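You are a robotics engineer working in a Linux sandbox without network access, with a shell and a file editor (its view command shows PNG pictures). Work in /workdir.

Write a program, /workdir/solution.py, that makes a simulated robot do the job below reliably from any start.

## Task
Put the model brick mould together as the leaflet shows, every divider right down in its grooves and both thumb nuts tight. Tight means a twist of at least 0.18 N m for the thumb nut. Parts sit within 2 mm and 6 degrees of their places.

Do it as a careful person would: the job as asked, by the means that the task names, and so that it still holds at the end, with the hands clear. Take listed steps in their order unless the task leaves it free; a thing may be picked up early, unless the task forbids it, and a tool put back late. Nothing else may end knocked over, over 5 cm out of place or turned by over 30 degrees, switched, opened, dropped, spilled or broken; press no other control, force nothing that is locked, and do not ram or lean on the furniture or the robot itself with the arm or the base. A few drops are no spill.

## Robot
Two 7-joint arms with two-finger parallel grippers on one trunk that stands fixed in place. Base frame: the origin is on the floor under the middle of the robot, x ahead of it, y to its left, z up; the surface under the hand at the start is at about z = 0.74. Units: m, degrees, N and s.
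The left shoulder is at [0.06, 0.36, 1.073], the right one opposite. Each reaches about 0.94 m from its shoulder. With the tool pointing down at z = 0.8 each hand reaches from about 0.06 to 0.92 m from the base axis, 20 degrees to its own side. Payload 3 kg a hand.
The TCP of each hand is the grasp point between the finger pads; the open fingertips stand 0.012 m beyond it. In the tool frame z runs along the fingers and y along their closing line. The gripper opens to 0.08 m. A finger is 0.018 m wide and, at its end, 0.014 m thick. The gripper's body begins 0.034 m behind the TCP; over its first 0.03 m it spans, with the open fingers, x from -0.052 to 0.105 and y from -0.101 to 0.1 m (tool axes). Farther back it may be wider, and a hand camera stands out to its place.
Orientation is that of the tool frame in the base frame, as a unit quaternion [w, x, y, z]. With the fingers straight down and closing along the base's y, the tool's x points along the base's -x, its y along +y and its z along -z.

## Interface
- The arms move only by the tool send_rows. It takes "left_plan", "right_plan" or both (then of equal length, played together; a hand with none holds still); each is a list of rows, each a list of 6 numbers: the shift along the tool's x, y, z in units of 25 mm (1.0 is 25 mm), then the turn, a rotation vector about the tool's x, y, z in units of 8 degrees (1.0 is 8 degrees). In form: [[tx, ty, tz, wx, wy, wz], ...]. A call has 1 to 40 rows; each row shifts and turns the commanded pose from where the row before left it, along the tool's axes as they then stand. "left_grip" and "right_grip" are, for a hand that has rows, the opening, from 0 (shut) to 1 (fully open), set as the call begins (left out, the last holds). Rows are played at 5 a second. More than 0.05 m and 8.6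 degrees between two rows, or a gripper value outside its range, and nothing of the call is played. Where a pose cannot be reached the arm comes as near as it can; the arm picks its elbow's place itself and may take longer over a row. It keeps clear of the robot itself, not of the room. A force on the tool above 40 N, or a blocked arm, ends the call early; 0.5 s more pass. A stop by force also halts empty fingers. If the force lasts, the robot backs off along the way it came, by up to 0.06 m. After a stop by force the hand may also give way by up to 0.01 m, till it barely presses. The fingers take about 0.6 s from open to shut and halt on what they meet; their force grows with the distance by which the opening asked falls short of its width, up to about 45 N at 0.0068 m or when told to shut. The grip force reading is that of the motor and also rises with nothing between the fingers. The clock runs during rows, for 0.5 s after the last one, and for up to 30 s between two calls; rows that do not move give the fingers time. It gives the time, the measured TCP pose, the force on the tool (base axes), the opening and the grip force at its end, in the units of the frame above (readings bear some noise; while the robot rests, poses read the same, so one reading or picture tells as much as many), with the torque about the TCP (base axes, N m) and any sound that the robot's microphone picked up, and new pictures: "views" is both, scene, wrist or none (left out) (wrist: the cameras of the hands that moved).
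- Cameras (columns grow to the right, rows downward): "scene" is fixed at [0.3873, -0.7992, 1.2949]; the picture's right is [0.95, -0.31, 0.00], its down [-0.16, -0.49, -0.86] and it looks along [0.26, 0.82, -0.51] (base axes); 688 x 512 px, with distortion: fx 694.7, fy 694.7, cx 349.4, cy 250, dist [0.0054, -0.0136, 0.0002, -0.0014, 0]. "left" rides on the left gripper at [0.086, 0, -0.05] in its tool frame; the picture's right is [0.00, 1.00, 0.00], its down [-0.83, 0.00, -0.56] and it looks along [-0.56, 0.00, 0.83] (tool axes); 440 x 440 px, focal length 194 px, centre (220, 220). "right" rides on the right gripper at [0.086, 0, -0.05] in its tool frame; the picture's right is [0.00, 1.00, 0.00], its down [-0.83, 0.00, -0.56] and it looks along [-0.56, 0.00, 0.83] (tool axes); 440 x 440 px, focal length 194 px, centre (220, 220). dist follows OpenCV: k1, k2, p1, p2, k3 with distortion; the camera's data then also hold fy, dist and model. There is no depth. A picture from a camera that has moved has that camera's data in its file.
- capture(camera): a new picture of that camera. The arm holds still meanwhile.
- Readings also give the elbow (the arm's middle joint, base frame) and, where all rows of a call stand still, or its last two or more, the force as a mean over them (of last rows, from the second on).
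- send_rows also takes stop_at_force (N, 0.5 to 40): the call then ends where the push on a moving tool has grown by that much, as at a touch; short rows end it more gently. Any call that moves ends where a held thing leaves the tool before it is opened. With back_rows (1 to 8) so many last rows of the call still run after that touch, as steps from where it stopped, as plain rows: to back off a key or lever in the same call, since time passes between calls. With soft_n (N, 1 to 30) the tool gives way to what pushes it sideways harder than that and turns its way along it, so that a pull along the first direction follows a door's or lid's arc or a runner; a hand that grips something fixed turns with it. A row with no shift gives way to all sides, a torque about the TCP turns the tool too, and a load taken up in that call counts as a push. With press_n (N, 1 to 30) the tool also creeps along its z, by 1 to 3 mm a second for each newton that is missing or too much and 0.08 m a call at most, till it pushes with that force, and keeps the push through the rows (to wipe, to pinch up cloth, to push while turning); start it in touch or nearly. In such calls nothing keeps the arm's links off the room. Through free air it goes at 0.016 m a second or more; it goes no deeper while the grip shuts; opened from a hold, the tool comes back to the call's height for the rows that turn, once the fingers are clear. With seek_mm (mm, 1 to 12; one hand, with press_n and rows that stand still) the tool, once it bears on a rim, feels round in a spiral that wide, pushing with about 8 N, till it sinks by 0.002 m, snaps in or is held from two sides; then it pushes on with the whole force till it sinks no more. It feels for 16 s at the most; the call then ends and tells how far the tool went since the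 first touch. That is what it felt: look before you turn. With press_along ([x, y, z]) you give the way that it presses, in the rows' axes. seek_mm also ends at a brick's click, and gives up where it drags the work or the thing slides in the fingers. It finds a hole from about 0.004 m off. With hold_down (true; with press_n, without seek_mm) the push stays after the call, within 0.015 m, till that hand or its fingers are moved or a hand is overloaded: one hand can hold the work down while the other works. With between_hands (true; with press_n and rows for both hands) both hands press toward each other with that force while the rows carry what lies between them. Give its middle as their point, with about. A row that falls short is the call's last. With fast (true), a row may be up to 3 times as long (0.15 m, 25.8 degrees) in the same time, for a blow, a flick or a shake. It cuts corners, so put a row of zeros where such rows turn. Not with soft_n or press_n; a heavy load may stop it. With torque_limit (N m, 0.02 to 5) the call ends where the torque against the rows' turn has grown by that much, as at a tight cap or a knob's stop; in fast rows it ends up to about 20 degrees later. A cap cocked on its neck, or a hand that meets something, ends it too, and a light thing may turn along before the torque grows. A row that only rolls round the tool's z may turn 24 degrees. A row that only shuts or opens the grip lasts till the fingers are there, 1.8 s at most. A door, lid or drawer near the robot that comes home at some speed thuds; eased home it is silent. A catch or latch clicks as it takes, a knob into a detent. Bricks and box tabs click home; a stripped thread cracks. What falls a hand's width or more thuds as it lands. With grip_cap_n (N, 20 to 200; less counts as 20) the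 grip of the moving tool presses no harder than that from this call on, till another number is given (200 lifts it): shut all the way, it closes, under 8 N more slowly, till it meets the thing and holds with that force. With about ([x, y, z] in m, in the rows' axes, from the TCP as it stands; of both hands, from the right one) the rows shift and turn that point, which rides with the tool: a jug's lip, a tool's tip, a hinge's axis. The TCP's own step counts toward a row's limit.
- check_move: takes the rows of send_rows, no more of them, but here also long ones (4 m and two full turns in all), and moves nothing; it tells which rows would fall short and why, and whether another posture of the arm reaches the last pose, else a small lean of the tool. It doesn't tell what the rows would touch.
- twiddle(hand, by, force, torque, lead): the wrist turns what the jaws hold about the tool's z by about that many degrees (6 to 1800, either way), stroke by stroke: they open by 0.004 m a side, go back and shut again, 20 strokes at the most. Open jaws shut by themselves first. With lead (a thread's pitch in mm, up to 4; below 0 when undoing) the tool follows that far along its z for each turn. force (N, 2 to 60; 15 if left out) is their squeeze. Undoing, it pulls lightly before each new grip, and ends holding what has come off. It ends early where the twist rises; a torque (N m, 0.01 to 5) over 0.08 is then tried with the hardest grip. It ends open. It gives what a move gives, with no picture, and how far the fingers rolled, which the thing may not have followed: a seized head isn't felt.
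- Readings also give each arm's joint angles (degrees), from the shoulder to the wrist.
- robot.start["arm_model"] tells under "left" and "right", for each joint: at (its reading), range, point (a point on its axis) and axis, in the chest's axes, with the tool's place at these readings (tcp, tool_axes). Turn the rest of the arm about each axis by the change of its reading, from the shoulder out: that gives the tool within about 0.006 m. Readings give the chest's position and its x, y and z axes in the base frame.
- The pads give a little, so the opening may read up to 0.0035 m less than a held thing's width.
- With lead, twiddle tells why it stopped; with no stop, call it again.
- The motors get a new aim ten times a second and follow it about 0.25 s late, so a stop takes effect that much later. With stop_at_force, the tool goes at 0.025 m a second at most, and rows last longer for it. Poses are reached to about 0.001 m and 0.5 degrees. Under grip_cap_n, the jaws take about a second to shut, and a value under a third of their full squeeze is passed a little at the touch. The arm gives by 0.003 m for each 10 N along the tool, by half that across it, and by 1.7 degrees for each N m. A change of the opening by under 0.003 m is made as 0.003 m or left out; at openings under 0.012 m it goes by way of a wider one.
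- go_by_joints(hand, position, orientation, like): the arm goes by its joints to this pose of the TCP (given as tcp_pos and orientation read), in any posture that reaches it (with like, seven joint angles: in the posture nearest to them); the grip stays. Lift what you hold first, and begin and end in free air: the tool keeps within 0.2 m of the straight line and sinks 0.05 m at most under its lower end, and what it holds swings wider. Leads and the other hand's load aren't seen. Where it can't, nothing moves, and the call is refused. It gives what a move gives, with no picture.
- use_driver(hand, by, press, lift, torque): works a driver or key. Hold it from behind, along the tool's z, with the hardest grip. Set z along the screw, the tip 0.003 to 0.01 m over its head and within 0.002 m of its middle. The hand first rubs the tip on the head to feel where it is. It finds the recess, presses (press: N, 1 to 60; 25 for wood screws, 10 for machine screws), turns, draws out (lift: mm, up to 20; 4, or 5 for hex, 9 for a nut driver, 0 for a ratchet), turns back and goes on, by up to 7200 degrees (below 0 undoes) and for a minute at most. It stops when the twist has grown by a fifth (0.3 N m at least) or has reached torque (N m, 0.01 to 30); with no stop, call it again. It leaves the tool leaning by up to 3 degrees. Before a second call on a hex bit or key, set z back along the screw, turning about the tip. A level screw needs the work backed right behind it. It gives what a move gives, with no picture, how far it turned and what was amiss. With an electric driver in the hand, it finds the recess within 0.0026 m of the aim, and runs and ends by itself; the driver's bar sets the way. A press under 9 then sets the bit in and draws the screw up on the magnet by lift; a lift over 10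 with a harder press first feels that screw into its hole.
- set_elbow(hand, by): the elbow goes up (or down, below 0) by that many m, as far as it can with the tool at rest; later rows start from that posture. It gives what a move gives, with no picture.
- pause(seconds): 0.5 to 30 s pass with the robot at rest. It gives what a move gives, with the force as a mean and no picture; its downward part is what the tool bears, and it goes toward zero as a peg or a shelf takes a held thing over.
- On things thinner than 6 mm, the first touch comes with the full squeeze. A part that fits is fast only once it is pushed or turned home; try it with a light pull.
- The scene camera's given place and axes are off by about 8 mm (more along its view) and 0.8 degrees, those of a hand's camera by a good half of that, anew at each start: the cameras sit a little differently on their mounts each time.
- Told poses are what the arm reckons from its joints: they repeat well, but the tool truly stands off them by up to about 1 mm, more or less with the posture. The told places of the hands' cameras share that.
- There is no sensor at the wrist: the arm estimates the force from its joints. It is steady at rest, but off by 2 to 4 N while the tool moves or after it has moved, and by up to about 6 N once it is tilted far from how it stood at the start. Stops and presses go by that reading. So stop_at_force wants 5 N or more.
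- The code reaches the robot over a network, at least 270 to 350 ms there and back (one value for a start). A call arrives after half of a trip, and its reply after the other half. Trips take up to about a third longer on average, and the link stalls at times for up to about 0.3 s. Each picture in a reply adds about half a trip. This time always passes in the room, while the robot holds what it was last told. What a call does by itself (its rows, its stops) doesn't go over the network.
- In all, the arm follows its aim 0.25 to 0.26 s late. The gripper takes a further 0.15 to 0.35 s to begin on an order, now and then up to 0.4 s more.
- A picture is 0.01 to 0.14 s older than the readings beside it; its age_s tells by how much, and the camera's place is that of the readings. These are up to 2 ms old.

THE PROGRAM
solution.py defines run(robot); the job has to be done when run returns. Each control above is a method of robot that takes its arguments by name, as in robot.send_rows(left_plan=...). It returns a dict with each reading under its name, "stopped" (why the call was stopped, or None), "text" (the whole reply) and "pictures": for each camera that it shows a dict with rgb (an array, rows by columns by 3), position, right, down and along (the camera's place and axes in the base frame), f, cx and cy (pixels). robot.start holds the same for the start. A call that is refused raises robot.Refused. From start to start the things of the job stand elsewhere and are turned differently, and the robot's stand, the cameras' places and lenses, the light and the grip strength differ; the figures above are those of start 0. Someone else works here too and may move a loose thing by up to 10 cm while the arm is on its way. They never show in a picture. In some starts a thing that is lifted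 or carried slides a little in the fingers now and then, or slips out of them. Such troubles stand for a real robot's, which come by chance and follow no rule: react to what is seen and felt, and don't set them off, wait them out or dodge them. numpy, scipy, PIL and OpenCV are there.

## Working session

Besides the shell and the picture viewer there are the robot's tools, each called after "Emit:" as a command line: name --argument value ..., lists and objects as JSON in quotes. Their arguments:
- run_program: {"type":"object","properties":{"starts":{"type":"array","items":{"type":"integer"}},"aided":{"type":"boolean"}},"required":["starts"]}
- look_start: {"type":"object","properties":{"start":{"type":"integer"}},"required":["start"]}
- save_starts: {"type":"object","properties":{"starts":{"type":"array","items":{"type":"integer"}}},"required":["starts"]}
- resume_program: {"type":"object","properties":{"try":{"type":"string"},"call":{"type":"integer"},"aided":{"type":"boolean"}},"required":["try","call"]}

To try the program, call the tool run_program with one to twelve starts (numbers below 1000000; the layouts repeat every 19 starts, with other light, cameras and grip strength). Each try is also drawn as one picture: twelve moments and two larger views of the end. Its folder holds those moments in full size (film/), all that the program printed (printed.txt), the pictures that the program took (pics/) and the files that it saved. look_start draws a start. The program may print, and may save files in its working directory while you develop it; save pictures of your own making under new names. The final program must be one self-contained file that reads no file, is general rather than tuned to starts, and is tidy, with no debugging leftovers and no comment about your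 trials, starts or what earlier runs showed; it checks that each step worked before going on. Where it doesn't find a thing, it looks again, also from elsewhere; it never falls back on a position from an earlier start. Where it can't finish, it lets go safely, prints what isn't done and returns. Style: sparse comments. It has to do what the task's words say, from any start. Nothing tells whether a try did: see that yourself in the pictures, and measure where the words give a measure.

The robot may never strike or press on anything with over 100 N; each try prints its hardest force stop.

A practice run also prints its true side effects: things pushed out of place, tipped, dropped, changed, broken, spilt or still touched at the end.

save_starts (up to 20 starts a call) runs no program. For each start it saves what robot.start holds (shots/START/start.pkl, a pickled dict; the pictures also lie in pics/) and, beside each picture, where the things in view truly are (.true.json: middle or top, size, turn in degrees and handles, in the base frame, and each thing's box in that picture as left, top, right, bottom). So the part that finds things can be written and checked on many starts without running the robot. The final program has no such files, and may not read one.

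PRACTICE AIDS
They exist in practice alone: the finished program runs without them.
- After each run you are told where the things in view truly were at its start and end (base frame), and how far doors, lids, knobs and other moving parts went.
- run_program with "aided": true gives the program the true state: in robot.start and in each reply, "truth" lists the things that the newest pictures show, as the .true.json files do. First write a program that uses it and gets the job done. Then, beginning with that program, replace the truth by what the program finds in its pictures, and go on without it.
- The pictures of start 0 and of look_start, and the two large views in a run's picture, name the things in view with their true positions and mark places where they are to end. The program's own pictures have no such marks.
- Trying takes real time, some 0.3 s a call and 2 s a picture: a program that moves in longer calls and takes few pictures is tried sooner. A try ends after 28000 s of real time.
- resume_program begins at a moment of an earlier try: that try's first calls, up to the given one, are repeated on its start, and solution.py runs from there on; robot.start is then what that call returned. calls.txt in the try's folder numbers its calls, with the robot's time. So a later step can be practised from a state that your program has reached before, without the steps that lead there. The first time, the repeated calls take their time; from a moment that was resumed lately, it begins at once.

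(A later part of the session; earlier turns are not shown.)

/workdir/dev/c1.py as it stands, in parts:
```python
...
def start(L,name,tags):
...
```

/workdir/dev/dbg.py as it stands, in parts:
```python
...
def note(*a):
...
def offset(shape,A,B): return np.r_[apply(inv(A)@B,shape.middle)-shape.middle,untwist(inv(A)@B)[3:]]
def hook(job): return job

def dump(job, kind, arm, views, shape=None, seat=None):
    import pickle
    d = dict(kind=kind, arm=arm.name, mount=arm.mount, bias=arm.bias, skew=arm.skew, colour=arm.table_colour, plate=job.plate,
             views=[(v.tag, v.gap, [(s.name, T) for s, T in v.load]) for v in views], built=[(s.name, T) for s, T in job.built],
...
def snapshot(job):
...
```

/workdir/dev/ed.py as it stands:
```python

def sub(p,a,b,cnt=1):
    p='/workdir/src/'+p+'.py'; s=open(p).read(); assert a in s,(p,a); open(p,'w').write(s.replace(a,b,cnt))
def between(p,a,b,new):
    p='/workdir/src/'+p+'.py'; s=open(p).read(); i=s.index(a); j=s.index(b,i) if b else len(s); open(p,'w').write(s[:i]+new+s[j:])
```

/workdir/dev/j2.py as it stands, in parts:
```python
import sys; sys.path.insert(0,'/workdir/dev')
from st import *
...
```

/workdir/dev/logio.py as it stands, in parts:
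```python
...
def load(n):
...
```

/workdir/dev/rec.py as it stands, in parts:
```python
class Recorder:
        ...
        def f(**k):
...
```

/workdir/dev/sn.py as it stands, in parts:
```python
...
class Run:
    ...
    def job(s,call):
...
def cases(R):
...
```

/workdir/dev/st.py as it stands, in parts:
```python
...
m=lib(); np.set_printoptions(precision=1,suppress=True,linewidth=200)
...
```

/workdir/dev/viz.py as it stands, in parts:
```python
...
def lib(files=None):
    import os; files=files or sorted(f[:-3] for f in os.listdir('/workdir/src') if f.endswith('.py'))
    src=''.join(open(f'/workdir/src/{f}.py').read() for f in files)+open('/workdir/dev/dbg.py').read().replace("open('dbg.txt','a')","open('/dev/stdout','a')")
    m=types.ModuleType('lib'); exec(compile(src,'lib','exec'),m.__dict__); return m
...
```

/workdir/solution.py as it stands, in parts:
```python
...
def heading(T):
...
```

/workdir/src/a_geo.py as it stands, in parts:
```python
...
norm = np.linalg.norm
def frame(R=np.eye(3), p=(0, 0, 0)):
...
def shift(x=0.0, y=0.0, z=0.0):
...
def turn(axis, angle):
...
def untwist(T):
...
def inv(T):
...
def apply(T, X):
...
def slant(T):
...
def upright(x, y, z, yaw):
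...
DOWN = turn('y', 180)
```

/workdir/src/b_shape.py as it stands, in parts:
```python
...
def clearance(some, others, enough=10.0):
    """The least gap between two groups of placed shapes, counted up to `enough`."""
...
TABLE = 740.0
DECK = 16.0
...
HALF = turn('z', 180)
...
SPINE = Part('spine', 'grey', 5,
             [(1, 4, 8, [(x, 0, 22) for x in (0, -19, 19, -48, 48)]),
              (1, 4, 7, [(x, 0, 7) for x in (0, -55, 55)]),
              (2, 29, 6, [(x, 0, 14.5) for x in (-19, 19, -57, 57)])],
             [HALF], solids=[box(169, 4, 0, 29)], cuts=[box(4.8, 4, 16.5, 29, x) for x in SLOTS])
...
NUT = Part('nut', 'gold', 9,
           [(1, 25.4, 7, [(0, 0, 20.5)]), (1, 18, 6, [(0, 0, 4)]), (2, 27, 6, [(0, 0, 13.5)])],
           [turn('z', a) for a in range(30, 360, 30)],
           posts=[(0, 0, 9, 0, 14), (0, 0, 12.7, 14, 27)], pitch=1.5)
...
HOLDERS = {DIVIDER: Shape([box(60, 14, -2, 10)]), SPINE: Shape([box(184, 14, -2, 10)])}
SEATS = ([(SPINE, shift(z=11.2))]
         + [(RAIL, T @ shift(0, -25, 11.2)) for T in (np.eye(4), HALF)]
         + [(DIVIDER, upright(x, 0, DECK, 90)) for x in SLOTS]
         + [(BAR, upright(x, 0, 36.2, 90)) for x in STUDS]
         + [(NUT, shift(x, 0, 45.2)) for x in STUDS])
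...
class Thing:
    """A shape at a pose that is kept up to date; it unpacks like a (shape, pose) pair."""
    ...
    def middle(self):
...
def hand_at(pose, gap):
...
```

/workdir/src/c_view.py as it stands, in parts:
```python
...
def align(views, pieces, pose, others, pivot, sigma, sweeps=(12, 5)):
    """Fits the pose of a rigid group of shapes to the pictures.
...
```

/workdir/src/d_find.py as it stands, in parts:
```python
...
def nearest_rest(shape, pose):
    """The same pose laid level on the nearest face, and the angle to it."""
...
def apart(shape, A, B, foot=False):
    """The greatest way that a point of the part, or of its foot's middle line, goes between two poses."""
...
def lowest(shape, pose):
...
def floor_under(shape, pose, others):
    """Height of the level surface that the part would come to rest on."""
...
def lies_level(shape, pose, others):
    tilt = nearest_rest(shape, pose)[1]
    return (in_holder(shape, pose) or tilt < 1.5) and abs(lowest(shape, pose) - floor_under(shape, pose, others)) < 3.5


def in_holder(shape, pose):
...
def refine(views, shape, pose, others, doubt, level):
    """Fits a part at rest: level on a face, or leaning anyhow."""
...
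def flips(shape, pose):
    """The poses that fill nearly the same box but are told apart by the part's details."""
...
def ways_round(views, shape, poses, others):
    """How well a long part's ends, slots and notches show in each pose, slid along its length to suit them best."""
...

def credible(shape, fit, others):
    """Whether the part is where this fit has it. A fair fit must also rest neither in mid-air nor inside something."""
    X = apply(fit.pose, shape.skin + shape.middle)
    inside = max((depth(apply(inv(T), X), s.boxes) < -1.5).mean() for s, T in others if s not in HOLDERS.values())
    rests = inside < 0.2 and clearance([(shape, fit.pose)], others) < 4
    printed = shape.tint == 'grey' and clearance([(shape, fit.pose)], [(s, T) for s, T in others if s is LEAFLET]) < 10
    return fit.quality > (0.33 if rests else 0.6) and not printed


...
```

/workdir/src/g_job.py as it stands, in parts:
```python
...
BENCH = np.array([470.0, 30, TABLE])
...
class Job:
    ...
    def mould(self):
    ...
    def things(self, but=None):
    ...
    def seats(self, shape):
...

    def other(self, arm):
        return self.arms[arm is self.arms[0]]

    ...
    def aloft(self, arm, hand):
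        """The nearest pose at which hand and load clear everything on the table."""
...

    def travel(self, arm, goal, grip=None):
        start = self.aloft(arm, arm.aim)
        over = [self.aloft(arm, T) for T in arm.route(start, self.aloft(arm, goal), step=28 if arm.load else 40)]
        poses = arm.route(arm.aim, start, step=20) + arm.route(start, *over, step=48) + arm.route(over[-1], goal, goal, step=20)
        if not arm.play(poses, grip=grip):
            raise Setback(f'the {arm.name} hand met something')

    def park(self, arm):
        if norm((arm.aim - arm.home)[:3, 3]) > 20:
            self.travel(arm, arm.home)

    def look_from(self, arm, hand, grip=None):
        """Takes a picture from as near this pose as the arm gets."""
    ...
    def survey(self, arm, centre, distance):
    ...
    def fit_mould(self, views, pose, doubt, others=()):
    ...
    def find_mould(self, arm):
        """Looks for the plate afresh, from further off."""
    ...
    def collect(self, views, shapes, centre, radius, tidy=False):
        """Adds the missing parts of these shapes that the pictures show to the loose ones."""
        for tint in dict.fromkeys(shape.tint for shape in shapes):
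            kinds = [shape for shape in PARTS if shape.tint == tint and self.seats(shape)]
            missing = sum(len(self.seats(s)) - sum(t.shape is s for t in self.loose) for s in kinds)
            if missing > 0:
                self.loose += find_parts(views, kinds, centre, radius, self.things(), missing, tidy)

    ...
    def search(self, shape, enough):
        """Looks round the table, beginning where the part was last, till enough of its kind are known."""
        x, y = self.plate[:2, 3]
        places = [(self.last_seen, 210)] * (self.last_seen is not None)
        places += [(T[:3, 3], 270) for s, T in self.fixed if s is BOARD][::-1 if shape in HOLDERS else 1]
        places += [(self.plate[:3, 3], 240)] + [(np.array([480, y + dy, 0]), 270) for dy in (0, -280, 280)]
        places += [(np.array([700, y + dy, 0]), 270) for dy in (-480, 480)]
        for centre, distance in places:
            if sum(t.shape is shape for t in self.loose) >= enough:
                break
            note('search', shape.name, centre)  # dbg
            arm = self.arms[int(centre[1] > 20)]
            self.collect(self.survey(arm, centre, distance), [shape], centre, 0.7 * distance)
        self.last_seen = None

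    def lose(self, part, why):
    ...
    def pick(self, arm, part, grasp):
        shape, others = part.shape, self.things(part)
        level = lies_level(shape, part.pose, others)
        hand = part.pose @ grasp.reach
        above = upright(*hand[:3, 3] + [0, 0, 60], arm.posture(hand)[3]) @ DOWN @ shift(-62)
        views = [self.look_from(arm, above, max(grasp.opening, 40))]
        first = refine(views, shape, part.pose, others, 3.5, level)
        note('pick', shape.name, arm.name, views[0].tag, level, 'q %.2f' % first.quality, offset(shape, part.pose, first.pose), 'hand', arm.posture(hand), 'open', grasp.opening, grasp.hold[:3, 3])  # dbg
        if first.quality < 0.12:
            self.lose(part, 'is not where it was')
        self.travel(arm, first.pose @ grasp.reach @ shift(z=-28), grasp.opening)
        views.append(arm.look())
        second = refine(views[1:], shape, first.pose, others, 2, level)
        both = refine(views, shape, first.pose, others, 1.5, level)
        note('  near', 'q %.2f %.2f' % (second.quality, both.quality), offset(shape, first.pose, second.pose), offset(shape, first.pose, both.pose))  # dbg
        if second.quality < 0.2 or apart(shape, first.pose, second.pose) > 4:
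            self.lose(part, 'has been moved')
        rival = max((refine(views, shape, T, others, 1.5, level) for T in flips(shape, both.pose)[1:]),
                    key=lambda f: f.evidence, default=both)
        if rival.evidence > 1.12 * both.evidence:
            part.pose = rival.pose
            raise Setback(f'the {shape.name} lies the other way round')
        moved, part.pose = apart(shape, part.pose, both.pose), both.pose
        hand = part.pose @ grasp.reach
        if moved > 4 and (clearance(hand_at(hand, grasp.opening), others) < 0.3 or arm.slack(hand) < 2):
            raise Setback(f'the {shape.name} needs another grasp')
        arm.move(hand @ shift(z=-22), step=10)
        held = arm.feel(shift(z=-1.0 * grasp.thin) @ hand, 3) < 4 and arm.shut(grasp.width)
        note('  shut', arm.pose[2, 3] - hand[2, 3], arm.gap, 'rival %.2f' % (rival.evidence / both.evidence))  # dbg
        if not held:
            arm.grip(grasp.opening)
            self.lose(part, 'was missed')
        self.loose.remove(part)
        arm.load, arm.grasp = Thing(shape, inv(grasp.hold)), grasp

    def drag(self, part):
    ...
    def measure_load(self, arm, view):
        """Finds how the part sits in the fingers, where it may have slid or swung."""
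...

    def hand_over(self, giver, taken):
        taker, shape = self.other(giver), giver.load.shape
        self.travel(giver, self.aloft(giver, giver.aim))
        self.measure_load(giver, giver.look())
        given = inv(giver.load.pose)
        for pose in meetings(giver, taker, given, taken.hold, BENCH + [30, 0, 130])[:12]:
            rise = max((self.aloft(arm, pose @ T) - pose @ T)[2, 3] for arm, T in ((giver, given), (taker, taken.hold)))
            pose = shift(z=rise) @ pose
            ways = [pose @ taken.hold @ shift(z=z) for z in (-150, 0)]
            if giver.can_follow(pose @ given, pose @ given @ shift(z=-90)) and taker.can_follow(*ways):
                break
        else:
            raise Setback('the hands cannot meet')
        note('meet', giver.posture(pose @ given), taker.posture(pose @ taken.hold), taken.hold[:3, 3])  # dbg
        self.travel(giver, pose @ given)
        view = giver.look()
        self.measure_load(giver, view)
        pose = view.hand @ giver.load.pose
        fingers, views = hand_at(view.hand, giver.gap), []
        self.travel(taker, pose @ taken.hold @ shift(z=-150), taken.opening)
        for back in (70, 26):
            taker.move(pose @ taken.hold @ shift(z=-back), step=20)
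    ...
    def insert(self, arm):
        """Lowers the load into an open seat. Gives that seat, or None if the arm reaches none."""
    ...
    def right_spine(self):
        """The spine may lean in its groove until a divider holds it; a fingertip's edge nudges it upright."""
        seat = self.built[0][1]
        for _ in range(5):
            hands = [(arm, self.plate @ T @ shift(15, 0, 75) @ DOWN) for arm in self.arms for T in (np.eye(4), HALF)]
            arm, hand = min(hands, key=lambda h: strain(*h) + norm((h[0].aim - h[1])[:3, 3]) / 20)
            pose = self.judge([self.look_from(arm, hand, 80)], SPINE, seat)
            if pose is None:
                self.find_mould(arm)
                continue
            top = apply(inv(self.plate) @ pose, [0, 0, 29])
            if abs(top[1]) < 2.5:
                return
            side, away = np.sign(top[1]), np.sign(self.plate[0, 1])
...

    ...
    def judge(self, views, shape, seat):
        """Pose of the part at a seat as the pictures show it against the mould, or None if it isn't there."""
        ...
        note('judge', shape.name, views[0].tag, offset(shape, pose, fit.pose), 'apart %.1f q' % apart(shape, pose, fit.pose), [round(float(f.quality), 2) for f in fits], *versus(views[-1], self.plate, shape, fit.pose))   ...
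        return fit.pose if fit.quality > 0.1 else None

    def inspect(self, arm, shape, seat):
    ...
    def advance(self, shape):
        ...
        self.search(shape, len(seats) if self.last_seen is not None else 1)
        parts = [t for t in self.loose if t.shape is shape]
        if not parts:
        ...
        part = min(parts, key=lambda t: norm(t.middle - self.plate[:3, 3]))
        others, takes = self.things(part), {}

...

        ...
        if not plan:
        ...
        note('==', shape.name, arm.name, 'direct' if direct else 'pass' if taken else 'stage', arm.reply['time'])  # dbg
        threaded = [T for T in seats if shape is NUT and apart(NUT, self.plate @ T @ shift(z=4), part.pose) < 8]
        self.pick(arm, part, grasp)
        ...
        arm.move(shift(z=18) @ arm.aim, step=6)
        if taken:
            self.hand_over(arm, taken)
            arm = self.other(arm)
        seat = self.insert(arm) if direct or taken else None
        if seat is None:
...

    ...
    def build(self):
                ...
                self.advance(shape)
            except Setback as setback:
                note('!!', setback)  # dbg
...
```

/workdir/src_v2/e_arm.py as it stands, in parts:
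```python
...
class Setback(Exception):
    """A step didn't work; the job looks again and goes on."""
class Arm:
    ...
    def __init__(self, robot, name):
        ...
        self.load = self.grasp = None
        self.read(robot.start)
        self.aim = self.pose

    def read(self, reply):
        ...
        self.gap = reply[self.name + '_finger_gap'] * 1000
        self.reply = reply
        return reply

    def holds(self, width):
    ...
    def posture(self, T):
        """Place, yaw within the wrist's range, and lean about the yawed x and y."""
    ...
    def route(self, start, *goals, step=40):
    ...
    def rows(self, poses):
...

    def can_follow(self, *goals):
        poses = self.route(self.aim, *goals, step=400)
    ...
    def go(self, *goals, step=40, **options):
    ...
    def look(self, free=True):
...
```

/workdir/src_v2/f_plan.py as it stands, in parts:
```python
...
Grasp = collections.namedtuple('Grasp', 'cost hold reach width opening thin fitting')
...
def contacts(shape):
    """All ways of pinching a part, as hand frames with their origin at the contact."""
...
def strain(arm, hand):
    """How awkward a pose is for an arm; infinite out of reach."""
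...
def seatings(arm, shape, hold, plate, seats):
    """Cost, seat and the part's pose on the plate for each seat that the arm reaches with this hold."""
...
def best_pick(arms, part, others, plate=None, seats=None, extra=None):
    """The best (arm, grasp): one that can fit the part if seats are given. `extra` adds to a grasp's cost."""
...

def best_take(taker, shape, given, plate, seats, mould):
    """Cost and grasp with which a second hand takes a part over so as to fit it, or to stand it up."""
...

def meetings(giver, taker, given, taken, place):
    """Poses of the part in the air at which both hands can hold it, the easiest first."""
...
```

```bash
cd /workdir; cp -r src src_v3; cat > /tmp/e1.py <<'E'
import sys; sys.path.insert(0,'/workdir/dev')
from ed import *
sub('d_find','''    tilt = nearest_rest(shape, pose)[1]
    return (in_holder(shape, pose) or tilt < 1.5) and abs(lowest(shape, pose) - floor_under(shape, pose, others)) < 3.5
''','''    """Whether the part rests squarely on the table or a board, or in its holder."""
    tilt, floor = nearest_rest(shape, pose)[1], floor_under(shape, pose, others)
    return (in_holder(shape, pose) or tilt < 1.5) and abs(lowest(shape, pose) - floor) < 3.5 and floor < TABLE + 12
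''')
sub('d_find','''def credible(''','''def better_reading(views, shape, fit, others, level=False):
    """Another pose, turned round or slid along, that the pictures bear out clearly better than this fit, or None."""
    poses = flips(shape, fit.pose)
    if shape.long:
        (own, pose), *rivals = ways_round(views, shape, poses, others)
        note('  ways', round(own), round((inv(fit.pose) @ pose)[0, 3]), [round(v) for v, T in rivals])  # dbg
        pose = max((own + 20, pose), *rivals, key=lambda w: w[0])[1]
        return pose if apart(shape, fit.pose, pose) > 8 else None
    rival = max((refine(views, shape, T, others, 1.5, level) for T in poses[1:]), key=lambda f: f.evidence, default=fit)
    return rival.pose if rival.evidence > 1.12 * fit.evidence else None


def spine_on_plate(views, plate, known):
    """The spine shares the plate's colour, so there it is sought by its edges alone. Gives its pose, or None."""
    starts = [(upright(0, y, DECK + (2 if roll else 14.5), yaw), roll)
              for roll, y, yaw in itertools.product((0, 90), range(-48, 49, 16), range(-30, 31, 15))]
    starts += [(shift(0, y - roll / 4, DECK + 9), roll) for y in (-25, 0, 25) for roll in (-45, -20, 0, 20, 45)]
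    fits = [align(views, [(SPINE, np.eye(4))], plate @ T @ turn('x', roll) @ shift(*-SPINE.middle), known, plate @ T,
                  [3, 8, 1.5, 3, 0.5, 7], (16, 6)) for T, roll in starts]
    poses = [T for fit in sorted(fits, key=lambda f: -f.quality)[:16] for T in flips(SPINE, fit.pose)]
    score, pose = max(ways_round(views, SPINE, poses, known), key=lambda w: w[0])
    note('on plate', score, apply(pose, SPINE.middle), slant(pose))  # dbg
    return refine(views, SPINE, pose, known, 2, False).pose if score > 30 else None


def credible(''')

sub('e_arm','''        self.read(robot.start)
        self.aim = self.pose
''','''        self.read(robot.start)
        self.aim, self.rest, self.rest_joints = self.pose, shift(520, 350 * self.side, 1020) @ DOWN, self.joints
''')
sub('e_arm','''        self.reply = reply
''','''        self.reply, self.joints = reply, np.array(reply[self.name + '_joint angles'])
''')
between('e_arm','    def can_follow','    def go(','''    def can_follow(self, poses):
        poses = poses[::-1][::-(-len(poses) // 40)][::-1]
        reply = self.robot.check_move(**self.rows(poses))
        note('check', self.name, reply['text'][:150].replace('\\n', '|'))  # dbg
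        return not any('fall short' in key for key in reply)

    def wound_up(self):
        return abs(self.joints[[0, 2, 4]]).max() > 90 or self.joints[5] < -5

    def unwind(self):
        """Takes the arm back to its first posture, high over its own side of the table."""
        self.go(frame(self.aim[:3, :3], [*self.aim[:2, 3], 1000]), frame(self.aim[:3, :3], self.rest[:3, 3]))
        place = (self.rest[:3, 3] + [0, 0, self.bias]) / 1000
        note('unwind', self.name, self.joints, self.posture(self.pose))  # dbg
        self.read(self.robot.go_by_joints(hand=self.name, position=place.tolist(), orientation=[0, 0, 1, 0],
                                          like=self.rest_joints.tolist()))
        note('  unwound', self.joints, self.posture(self.pose), self.reply['stopped'])  # dbg
        self.aim = self.pose

    def play(self, poses, grip=None, **options):
        """Sends the hand through these poses. True if it got there."""
        if grip is not None:
            options[self.name + '_grip'] = float(np.clip(grip / 80, 0, 1))
        for i in range(0, len(poses), 40):
            part = poses[i:i + 40]
            reply = self.read(self.robot.send_rows(**self.rows(part), **options))
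            astray = reply['stopped'] or 'press_n' in options or norm(untwist(inv(self.pose) @ part[-1])) > 8
            self.aim = self.pose if astray else part[-1]
            if astray: note('  stop', self.name, reply['time'], (self.pose - part[-1])[:3, 3], reply[self.name + '_ft_force'], self.gap, str(reply['stopped'])[:90], 'press' * ('press_n' in options))  # dbg
            if self.load and not self.holds(self.grasp.width):
                raise Setback(f'the {self.load.shape.name} slipped out of the fingers')
            if astray:
                return False
        return True

''')
sub('e_arm',"hand met something","hand did not get there")

between('g_job','    def travel','    def park','''    def path(self, arm, start, goal):
        up = self.aloft(arm, start)
        over = [self.aloft(arm, T) for T in arm.route(up, self.aloft(arm, goal), step=28 if arm.load else 40)]
        return arm.route(start, up, step=20) + arm.route(up, *over, step=48) + arm.route(over[-1], goal, goal, step=20)

    def travel(self, arm, goal, grip=None):
        if arm.wound_up() and not arm.can_follow(self.path(arm, arm.aim, goal)):
            arm.unwind()
        if not arm.play(self.path(arm, arm.aim, goal), grip=grip):
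            raise Setback(f'the {arm.name} hand did not get there')

''')
sub('g_job','''            self.collect(self.survey(arm, centre, distance), [shape], centre, 0.7 * distance)
''','''            views = self.survey(arm, centre, distance)
            self.collect(views, [shape], centre, 0.7 * distance)
            if shape is SPINE and not self.known(SPINE) and norm((centre - self.plate[:3, 3])[:2]) < 70:
                self.plate = self.fit_mould(views, self.plate, 4).pose
                pose = spine_on_plate(views, self.plate, self.things())
                self.loose += [Thing(SPINE, pose)] * (pose is not None)
''')
sub('g_job',"if sum(t.shape is shape for t in self.loose) >= enough:","if len(self.known(shape)) >= enough:")
sub('g_job',"missing = sum(len(self.seats(s)) - sum(t.shape is s for t in self.loose) for s in kinds)","missing = sum(len(self.seats(s)) - len(self.known(s)) for s in kinds)")
sub('g_job',"parts = [t for t in self.loose if t.shape is shape]","parts = self.known(shape)")
sub('g_job','''    def other(self, arm):''','''    def known(self, shape):
        return [t for t in self.loose if t.shape is shape]

    def other(self, arm):''')
sub('g_job',"first = refine(views, shape, part.pose, others, 3.5, level)","first = refine(views, shape, part.pose, others, 3.5 if level else 2, level)")
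between('g_job',"        if second.quality < 0.2 or","            raise Setback(f'the {shape.name} lies the other","""        if second.quality < 0.15 or apart(shape, first.pose, second.pose) > 4:
            self.lose(part, 'has been moved')
        rival = better_reading(views, shape, both, others, level)
        if rival is not None:
            part.pose = rival
""")
sub('g_job',", 'rival %.2f' % (rival.evidence / both.evidence))",")")
sub('g_job','''        return fit.pose if fit.quality > 0.1 else None
''','''        rival = better_reading(views, shape, fit, rest) if shape.long and len(views) > 1 else None
        return rival if rival is not None else fit.pose if fit.quality > 0.1 else None
''')
sub('g_job','''            except Setback as setback:''','''            except (Setback, self.robot.Refused) as setback:''')
E
python3 /tmp/e1.py; grep -h "  stop" runs/01[123]_*/dbg.txt | grep None | python3 -c "
import sys,re,numpy as np
for l in sys.stdin:
    v=[float(x) for x in re.findall(r'-?\d+\.?\d*',l)]
    if np.linalg.norm(v[1:4])>6: print(l.strip())" | head -20
```

```text
stop left 1229.90 [ -0.8  -1.3 -17.2] [-2.7, -0.2, 8.6] 73.10 None
stop right 732.70 [ -2.    2.3 -10.9] [-1.4, 3.2, 0.7] 73.10 None
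stop right 786.40 [ -0.3   1.3 -17.2] [-3.5, 0.8, 9.9] 73.10 None
stop right 210.80 [0.9 3.7 5.4] [-4.2, -2.9, 7.7] 11.70 None
stop right 266.70 [1.2 3.8 4.8] [-2.6, -5.8, 8.2] 11.70 None
stop right 602.40 [1.4 3.4 4.8] [-4.5, -4.6, 7.6] 11.70 None
stop right 362.00 [ 0.2 -0.9  6. ] [-2.7, -3.3, 8.2] 3.80 None
stop right 469.40 [ 0.3 -1.5  5.9] [-2.7, -3.0, 9.9] 3.80 None
stop right 385.00 [1.2 4.  7. ] [-2.5, 0.3, 6.7] 11.70 None
stop left 1103.80 [ -1.2  -1.2 -16.8] [-1.0, -2.4, 7.6] 73.30 None
stop left 717.00 [ -0.7  -1.3 -12.2] [-2.8, -2.7, 8.6] 73.20 None
stop right 811.90 [ -1.1   2.4 -17.7] [-2.8, 5.0, 7.2] 73.20 None
stop right 1281.50 [  0.8 -15.9  -4.7] [-2.7, 0.6, 0.0] 41.80 None
stop left 526.60 [  0.1   2.  -17.8] [-6.4, 3.1, 8.4] 73.30 None
stop right 497.40 [-0.7  7.  -8.1] [1.1, 0.1, -0.1] 57.20 None
stop right 500.40 [-43.5 190.    8.3] [-0.4, -0.2, 0.7] 57.20 None
stop right 501.70 [-41.3 178.4   5.8] [2.5, 0.3, 0.4] 57.20 None
stop right 521.50 [-41.2 172.6   4. ] [4.0, 0.3, 1.2] 57.20 None
stop right 528.00 [-40.7 167.9   2.9] [2.2, 0.1, 0.6] 57.20 None
stop right 548.10 [-39.6 162.8   1.7] [1.4, 0.4, 0.5] 57.20 None
```

```bash
cd /workdir; cat > /tmp/e2.py <<'E'
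import sys; sys.path.insert(0,'/workdir/dev')
from ed import *
between('f_plan','def best_take','def meetings','''def best_take(taker, shape, given, plate, seats, mould, tried=()):
    """Cost and grasp with which a second hand takes a part over so as to fit it, or to stand it up."""
    best, giver = (np.inf, None), hand_at(given.hold, given.width + 12)
    for contact in sorted((c for c in contacts(shape) if c.fitting), key=lambda c: c.cost):
        hold = contact.frame @ shift(z=contact.deepest - 12 - 9 * norm(contact.frame[:2, 2]))
        if contact.cost > best[0] or hold[:3, 2] @ given.hold[:3, 2] > 0.3 or any(np.allclose(hold, T) for T in tried):
            continue
        options = [o for o in seatings(taker, shape, hold, plate, seats)[:1]
                   if clearance(hand_at(plate @ o[2] @ hold, contact.width + 3.5), mould, 1) > 0.8]
        cost = contact.cost + (options[0][0] if options else np.inf if shape in HOLDERS else 25)
        if cost < best[0]:
            opening = min(contact.width + 14, 80)
            hands = [hand_at(hold @ shift(z=-back), opening) for back in (0, 20, 45)]
            palms = min(clearance(hands[0][:1], giver, 25), clearance(hands[0], giver[:1], 25))
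            cost += 0.6 * (25 - palms)
            if palms > 7 and cost < best[0] and all(clearance(h, giver, 3) > 2 for h in hands):
                best = cost, Grasp(cost, hold, hold, contact.width, opening, False, True)
    return best


''')
between('g_job','    def hand_over',"        note('meet'",'''    def best_take(self, giver, shape, grasp, tried=()):
        return best_take(self.other(giver), shape, grasp, self.plate, self.seats(shape), self.mould(), tried)

    def plan_meeting(self, giver):
        """The other hand's grasp and the part's pose for a hand-over that both arms can follow."""
        taker, given, tried = self.other(giver), inv(giver.load.pose), []
        for _ in range(4):
            taken = self.best_take(giver, giver.load.shape, giver.grasp, tried)[1]
            if taken is None:
                break
            tried.append(taken.hold)
            for pose in meetings(giver, taker, given, taken.hold, BENCH + [30, 0, 130])[:12]:
                hands = ((giver, given, (0, -130)), (taker, taken.hold, (-150, 0)))
                pose = shift(z=max((self.aloft(arm, pose @ T) - pose @ T)[2, 3] for arm, T, _ in hands)) @ pose
                if all(arm.can_follow(arm.route(arm.aim, *(pose @ T @ shift(z=z) for z in way), step=400))
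                       for arm, T, way in hands):
                    return taken, pose
        raise Setback('the hands cannot meet')

    def hand_over(self, giver):
        taker, shape = self.other(giver), giver.load.shape
        self.travel(giver, self.aloft(giver, giver.aim))
        for arm in self.arms:
            if arm.wound_up():
                arm.unwind()
        self.measure_load(giver, giver.look())
        taken, pose = self.plan_meeting(giver)
        given = inv(giver.load.pose)
''')
between('g_job',"        others, takes = self.things(part), {}","        threaded =",'''        others = self.things(part)
        direct, passed = best_pick(self.arms, part, others, self.plate, seats), None
        stands = shape not in HOLDERS and any(slant(part.pose @ twin) < 20 for twin in shape.twins)
        if not direct and not stands and (shape is NUT or part.middle[0] < BENCH[0] + 60):
            passed = best_pick(self.arms, part, others, extra=lambda arm, grasp: self.best_take(arm, shape, grasp)[0])
        plan = direct or passed or best_pick(self.arms, part, others)
        if not plan:
            return self.drag(part)
        arm, grasp = plan
        note('==', shape.name, arm.name, 'direct' if direct else 'pass' if passed else 'stage', arm.reply['time'])  # dbg
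''')
sub('g_job','''        if taken:
            self.hand_over(arm, taken)''','''        if passed:
            self.hand_over(arm)''')
sub('g_job',"if direct or taken else","if direct or passed else")
between('g_job',"        seat = self.built[0][1]\n        for _ in range(5):","            top = apply",'''        seat, unseen = SEATS[0][1], 0
        for _ in range(6):
            hands = [(arm, self.plate @ T @ shift(15, 0, 75) @ DOWN) for arm in self.arms for T in (np.eye(4), HALF)]
            arm, hand = min(hands, key=lambda h: strain(*h) + norm((h[0].aim - h[1])[:3, 3]) / 20)
            pose = self.judge([self.look_from(arm, hand, 80)], SPINE, seat)
            if pose is None or apart(SPINE, self.plate @ seat, pose, foot=True) > 4:
                unseen += 1
                if unseen == 3:
                    self.built = [(s, T) for s, T in self.built if s is not SPINE]
                    self.todo.insert(0, SEATS[0])
                    self.last_seen = self.plate[:3, 3]
                    raise Setback('the spine has left its groove')
                self.find_mould(arm)
                continue
''')
E
python3 /tmp/e2.py; grep -h "judge spine" runs/01[123]_*/dbg.txt | cut -c1-130 | awk 'NR%3==0' | head -50
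```

```text
judge spine 79 [  0.8   3.2   1.1 -12.    0.3   0.1] apart 6.4 q [0.2, 0.3, -0.0] | plate err [-0.7 -1.   0.2] rel err [-0.1  0.5 
judge spine 68 [-0.3 -0.1  0.3 -0.4 -0.  -0. ] apart 0.5 q [0.32, 0.05, -0.1] | plate err [-0.6  0.2  0.1] rel err [-0.2 -0.1  1. 
judge spine 103 [ 0.6 -0.2 -0.2  0.1  0.2 -0.1] apart 0.9 q [0.46, 0.07, 0.1] | plate err [-1.  -0.5  0.1] rel err [0.5 0.9 0.5] t
judge spine 115 [-0.4  0.7  0.2  0.5  0.  -0. ] apart 1.0 q [0.4, 0.03, 0.06] | plate err [1.3 0.6 0.2] rel err [-0.4  0.7  0.9] t
judge spine 183 [-0.  -0.4 -0.5 -0.2 -0.   0. ] apart 0.7 q [0.39, 0.08, 0.0] | plate err [1.2 0.7 0.1] rel err [-0.  -0.3  0.2] t
judge spine 58 [-0.1  0.1 -0.4 -0.2  0.2 -0. ] apart 0.6 q [0.49, -0.01, 0.01] | plate err [-1.7 -0.1  0. ] rel err [-0.   0.1  0.
judge spine 139 [ 0.6 -0.5  2.1  0.1 -0.8 -0.1] apart 3.4 q [0.45, 0.07, 0.09] | plate err [-0.4 -1.  -0.1] rel err [ 0.6 -0.5  2.
judge spine 165 [  0.1   3.    0.8 -13.3  -0.2  -0. ] apart 6.5 q [0.21, 0.36, 0.02] | plate err [-0.2  0.5  0.1] rel err [ 0.4 -0
judge spine 199 [ 0.6  0.2 -0.7 -0.  -0.1 -0. ] apart 1.1 q [0.5, 0.16, 0.06] | plate err [-0.8  0.2  0.1] rel err [-0.4 -0.   0. 
judge spine 131 [ 0.1  0.2  2.2  0.3 -0.8  0.2] apart 3.4 q [0.43, 0.04, 0.02] | plate err [ 4.6  0.6 -0.8] rel err [0.1 0.2 2.9] 
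judge spine 276 [ 0.3  0.2  1.9  0.4 -0.4  0.1] apart 2.7 q [0.43, 0.04, 0.02] | plate err [ 5.5  0.3 -0.4] rel err [-0.7  0.1  2.
judge spine 60 [-0.1 -0.2 -0.3 -1.1  0.  -0. ] apart 0.6 q [0.49, 0.14, 0.11] | plate err [-1.3 -0.8  0. ] rel err [-0.1 -0.1  0.4
judge spine 114 [-0.1  0.1 -0.9 -0.3  0.   0. ] apart 1.0 q [0.44, 0.11, -0.02] | plate err [-2.  -1.9  0.1] rel err [ 0.9 -0.1 -0
judge spine 85 [  0.9   2.9  -0.3 -13.4  -0.2  -0. ] apart 6.4 q [0.03, 0.3, -0.08] | plate err [ 1.2  0.4 -0.1] rel err [ 0.6  0.
judge spine 119 [ 1.   0.3 -0.8 -0.2 -0.2  0. ] apart 1.5 q [0.47, 0.05, 0.01] | plate err [ 1.1 -0.1 -0.1] rel err [ 0.  -0.  -0.
judge spine 85 [ 1.  -0.3 -0.6 -0.6  0.5  0.1] apart 1.7 q [0.46, 0.08, 0.02] | plate err [ 0.2 -0.6 -0.5] rel err [ 1.  -0.4  0.1
judge spine 52 [-0.1 -2.9 -0.3 13.3  0.   0.1] apart 6.5 q [0.07, -0.02, 0.21] | plate err [ 0.2  1.2 -0.1] rel err [-0.4 -0.9 -0.
judge spine 87 [ 0.5  0.2  1.9  0.  -0.2  0. ] apart 2.3 q [0.46, 0.1, 0.04] | plate err [-0.5  1.1 -0.1] rel err [0.5 0.3 2.6] tr
judge spine 56 [ 0.1 -0.5  0.2  0.3 -0.2 -0.1] apart 0.9 q [0.41, 0.1, 0.16] | plate err [-0.6  0.1 -0.3] rel err [-0.5  0.8  0.9]
judge spine 90 [-0.1 -0.2  0.   0.3 -0.2  0.1] apart 0.5 q [0.46, -0.02, 0.02] | plate err [-0.4 -1.2 -0.3] rel err [-0.7  1.1  0.
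judge spine 58 [-0.   0.2 -0.4 -0.1  0.3  0. ] apart 0.9 q [0.44, 0.11, -0.03] | plate err [-1.1 -1.  -0.1] rel err [-0.   0.3  0.
judge spine 129 [ 0.1 -0.1  1.5  0.6 -0.8  0. ] apart 2.7 q [0.4, 0.05, 0.0] | plate err [ 2.   0.3 -0.5] rel err [-1.1  0.7  2.2]
judge spine 214 [ 0.1  0.   1.4 -0.   0.9 -0. ] apart 2.7 q [0.35, -0.01, 0.01] | plate err [-1.7  2.2  0.6] rel err [1.  0.2 2.1]
judge spine 267 [-0.6 -0.2  2.5 -0.4  0.5 -0. ] apart 3.3 q [0.41, -0.01, 0.01] | plate err [-2.9  0.1 -0.5] rel err [ 0.4 -0.1  3
judge spine 310 [-0.6  0.2 -0.6  1.4 -0.1 -0. ] apart 1.1 q [0.42, -0.02, 0.14] | plate err [-2.2  0.6 -0.1] rel err [-0.6  0.2  0
judge spine 95 [  0.8   3.1   0.8 -13.4  -0.1   0. ] apart 6.7 q [0.13, 0.22, -0.09] | plate err [ 1.1 -0.4 -0. ] rel err [-0.1  0
judge spine 159 [-0.1  0.1  0.6  0.1  0.1  0.1] apart 0.8 q [0.34, -0.03, 0.09] | plate err [-0.5 -1.2  0.3] rel err [0.8 0.2 1.3]
judge spine 83 [ 0.8  0.4 -0.4  0.1  1.  -0.1] apart 2.1 q [0.31, 0.05, 0.01] | plate err [ 0.1  1.1 -0.5] rel err [-0.2  0.6  0.3
judge spine 52 [ 0.2  0.   0.2  0.4 -0.2  0.1] apart 0.6 q [0.38, 0.06, 0.05] | plate err [-0.2  0.4 -0.2] rel err [0.2 0.  0.9] t
judge spine 90 [ 0.  -0.   0.  -0.4  0.2  0. ] apart 0.3 q [0.4, -0.06, -0.03] | plate err [-0.8  0.7 -0.1] rel err [0.  0.  0.7] 
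judge spine 104 [ 0.1  0.3 -0.1  0.3  0.  -0.1] apart 0.5 q [0.21, -0.09, -0.03] | plate err [-0.6 -0.6 -0.2] rel err [0.  0.3 0.6
judge spine 126 [ 0.1  0.4  1.7  1.1 -0.8 -0. ] apart 3.0 q [0.42, 0.0, -0.01] | plate err [-0.6 -0.6 -0.2] rel err [0.1 0.3 2.4] 
judge spine 201 [ 0.   0.4  1.8  0.7 -0.7  0.1] apart 2.9 q [0.43, -0.03, -0.03] | plate err [-0.3 -0.8  0.3] rel err [0.  0.4 2.5
judge spine 289 [  0.2   2.9   1.9 -12.8  -0.2   0. ] apart 6.6 q [0.12, 0.19, -0.06] | plate err [ 0.1 -0.1 -0.1] rel err [ 0.3 -
judge spine 380 [ 0.1  0.   1.3  1.2  0.5 -0. ] apart 2.2 q [0.35, -0.04, -0.06] | plate err [-0.1  0.2 -0.4] rel err [ 0.1 -0.   
judge spine 576 [-0.1  0.1  1.7  0.7 -0.7  0. ] apart 2.7 q [0.43, -0.02, -0.03] | plate err [-0.4 -0.6 -0.4] rel err [-0.   0.1  
judge spine 771 [-0.3  0.1  1.8  0.1 -0.9  0.1] apart 3.3 q [0.42, -0.02, -0.04] | plate err [-0.9 -0.6 -0.1] rel err [-0.3  0.1  
judge spine 966 [-0.   0.3  2.   1.1 -0.9  0.1] apart 3.4 q [0.43, -0.03, -0.03]
judge spine 1161 [ 0.   0.2  2.   0.9 -0.9  0.2] apart 3.5 q [0.42, -0.04, -0.06] | plate err [-1.  -0.4 -0.4] rel err [1.  0.6 2.
judge spine 1306 [-0.2 -0.4  2.2 -1.6 -0.8  0.2] apart 3.4 q [0.42, -0.01, 0.0]
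judge spine 1501 [-0.2  0.1  3.3  0.7  0.1  0.1] apart 3.4 q [0.43, -0.04, -0.05]
judge spine 1696 [ 0.   0.2  1.8  0.9 -0.9  0.1] apart 3.3 q [0.43, -0.01, -0.03]
judge spine 1892 [-0.   0.1  1.6  1.  -0.8  0.2] apart 2.9 q [0.41, -0.02, -0.04] | plate err [-1.4 -0.3 -0.2] rel err [0.9 0.5 2.
judge spine 2035 [-0.   0.2  1.7  1.  -1.   0.2] apart 3.3 q [0.42, 0.0, -0.04] | plate err [-0.6 -0.1 -0.4] rel err [-0.   0.2  2
judge spine 2183 [-0.   0.6  1.1  2.3  0.3  0.2] apart 1.9 q [0.38, -0.06, 0.09] | plate err [-0.6  0.6  0.1] rel err [-0.   0.6  
judge spine 76 [ 0.2 -0.1 -0.1 -1.1  0.2  0. ] apart 0.5 q [0.32, 0.07, 0.03] | plate err [-1.  -0.1  0.3] rel err [ 0.2 -0.1  0.6
judge spine 109 [ 0.6 -0.3 -1.2 -0.   0.  -0. ] apart 1.4 q [0.47, 0.09, -0.0] | plate err [-0.2  0.5  0. ] rel err [ 0.6 -0.3 -0.
judge spine 107 [ 0.1  0.  -0.  -0.6 -0.1 -0.1] apart 0.4 q [0.41, 0.16, 0.21] | plate err [ 0.4 -0.3 -0.3] rel err [-0.8  0.3  0.
judge spine 147 [ 0.2 -0.1 -0.5 -0.3 -0.4 -0. ] apart 1.1 q [0.47, 0.13, 0.13] | plate err [ 0.4 -0.3 -0.3] rel err [-0.8  0.2  0.
judge spine 232 [-0.7 -3.1  0.1 13.7 -0.   0.1] apart 6.7 q [0.17, 0.05, 0.32] | plate err [ 0.4 -0.1 -0.2] rel err [-1.6  0.4 -0.
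```

```bash
cd /workdir; sed -i 's/self.plate @ seat, pose, foot=True) > 4:/self.plate @ seat, pose, foot=True) > 6:/' src/g_job.py; cat > dev/drop.py <<'E'

DROP_P = dict(spine=0.7, rail=0.45, divider=0.4, bar=0.4, nut=0.5)
def hook(job):
    """dev only: lets go of parts on the way, to practise the recovery"""
    rng = np.random.default_rng(int(sum(job.robot.start['left_joint angles']) * 10 + job.robot.start['right_tcp_pos'][0] * 1e4))
    st = dict(armed=False, done=set(), n=collections.Counter())
    insert, advance = job.insert, job.advance
    def my_insert(arm):
        key = len(job.todo)
        st['armed'] = key not in st['done'] and rng.random() < DROP_P[arm.load.shape.name]
        st['done'].add(key)
        job.park(job.other(arm))
        return insert(arm)
    def my_advance(shape):
        st['n'][len(job.todo)] += 1
        snapshot(job)
        if st['n'][len(job.todo)] > 6:
            note('#### END', shape.name)
            job.todo.clear()
            return
        return advance(shape)
    job.insert, job.advance = my_insert, my_advance
    for arm in job.arms:
        def my_play(poses, grip=None, arm=arm, play=arm.play, **o):
            if st['armed'] and arm.load and len(poses) > 4:
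                st['armed'] = False
                k = int(rng.integers(1, max(2, len(poses) * (0.45 if rng.random() < 0.75 else 0.95))))
                play(poses[:k])
                note('#### DROP', arm.load.shape.name, k, len(poses), arm.pose[:3, 3], job.robot.count)
                play(poses[k:k + 3], grip=min(80, arm.grasp.width + 14))
            return play(poses, grip, **o)
        arm.play = my_play
    return job
E
python3 - <<'E'
p='/workdir/dev/dbg.py'; s=open(p).read()
s=s.replace("def hook(job): return job\n","""def hook(job):
    advance = job.advance
    job.advance = lambda shape: (snapshot(job), advance(shape))
    return job
""")
open(p,'w').write(s)
E
dev/mk.sh dev/rec.py dev/dbg.py dev/drop.py; python3 -m pyflakes solution.py 2>&1 | head; cat > dev/t10.py <<'E'
from sn import *
m.note=lambda *a: print('   ',*a)
for name,tag in (('013_start45',47),('013_start43',176)):
    R=Run(name)
    for C in cases(R):
        if C.tags[0]==tag:
            t=time.time(); job=C.job; job.plate=job.fit_mould(C.V,job.plate,4).pose
            p=m.spine_on_plate(C.V,job.plate,job.things()); print(name,C.want[0][1:],time.time()-t)
            if p is not None: print(m.apply(p,m.SPINE.middle),m.heading(p),m.slant(p))
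E
cd dev; python3 t10.py
```

```text
python3.13: No module named pyflakes
    on plate 56.07014217314017 [665.5   1.5 771.9] 0.800880183348107
013_start45 (array([665.,   1., 772.]), -79.0, 0) 36.697628021240234
[665.6   1.  772. ] -78.98347437602472 0.4336396526163451
    on plate 90.92425325533921 [654.4 -48.1 772.6] 0.23506210644113895
013_start43 (array([654., -47., 772.]), -99.0, 0) 32.69192337989807
[654.4 -48.1 772.4] -98.93361901256934 0.11275721697006262
```

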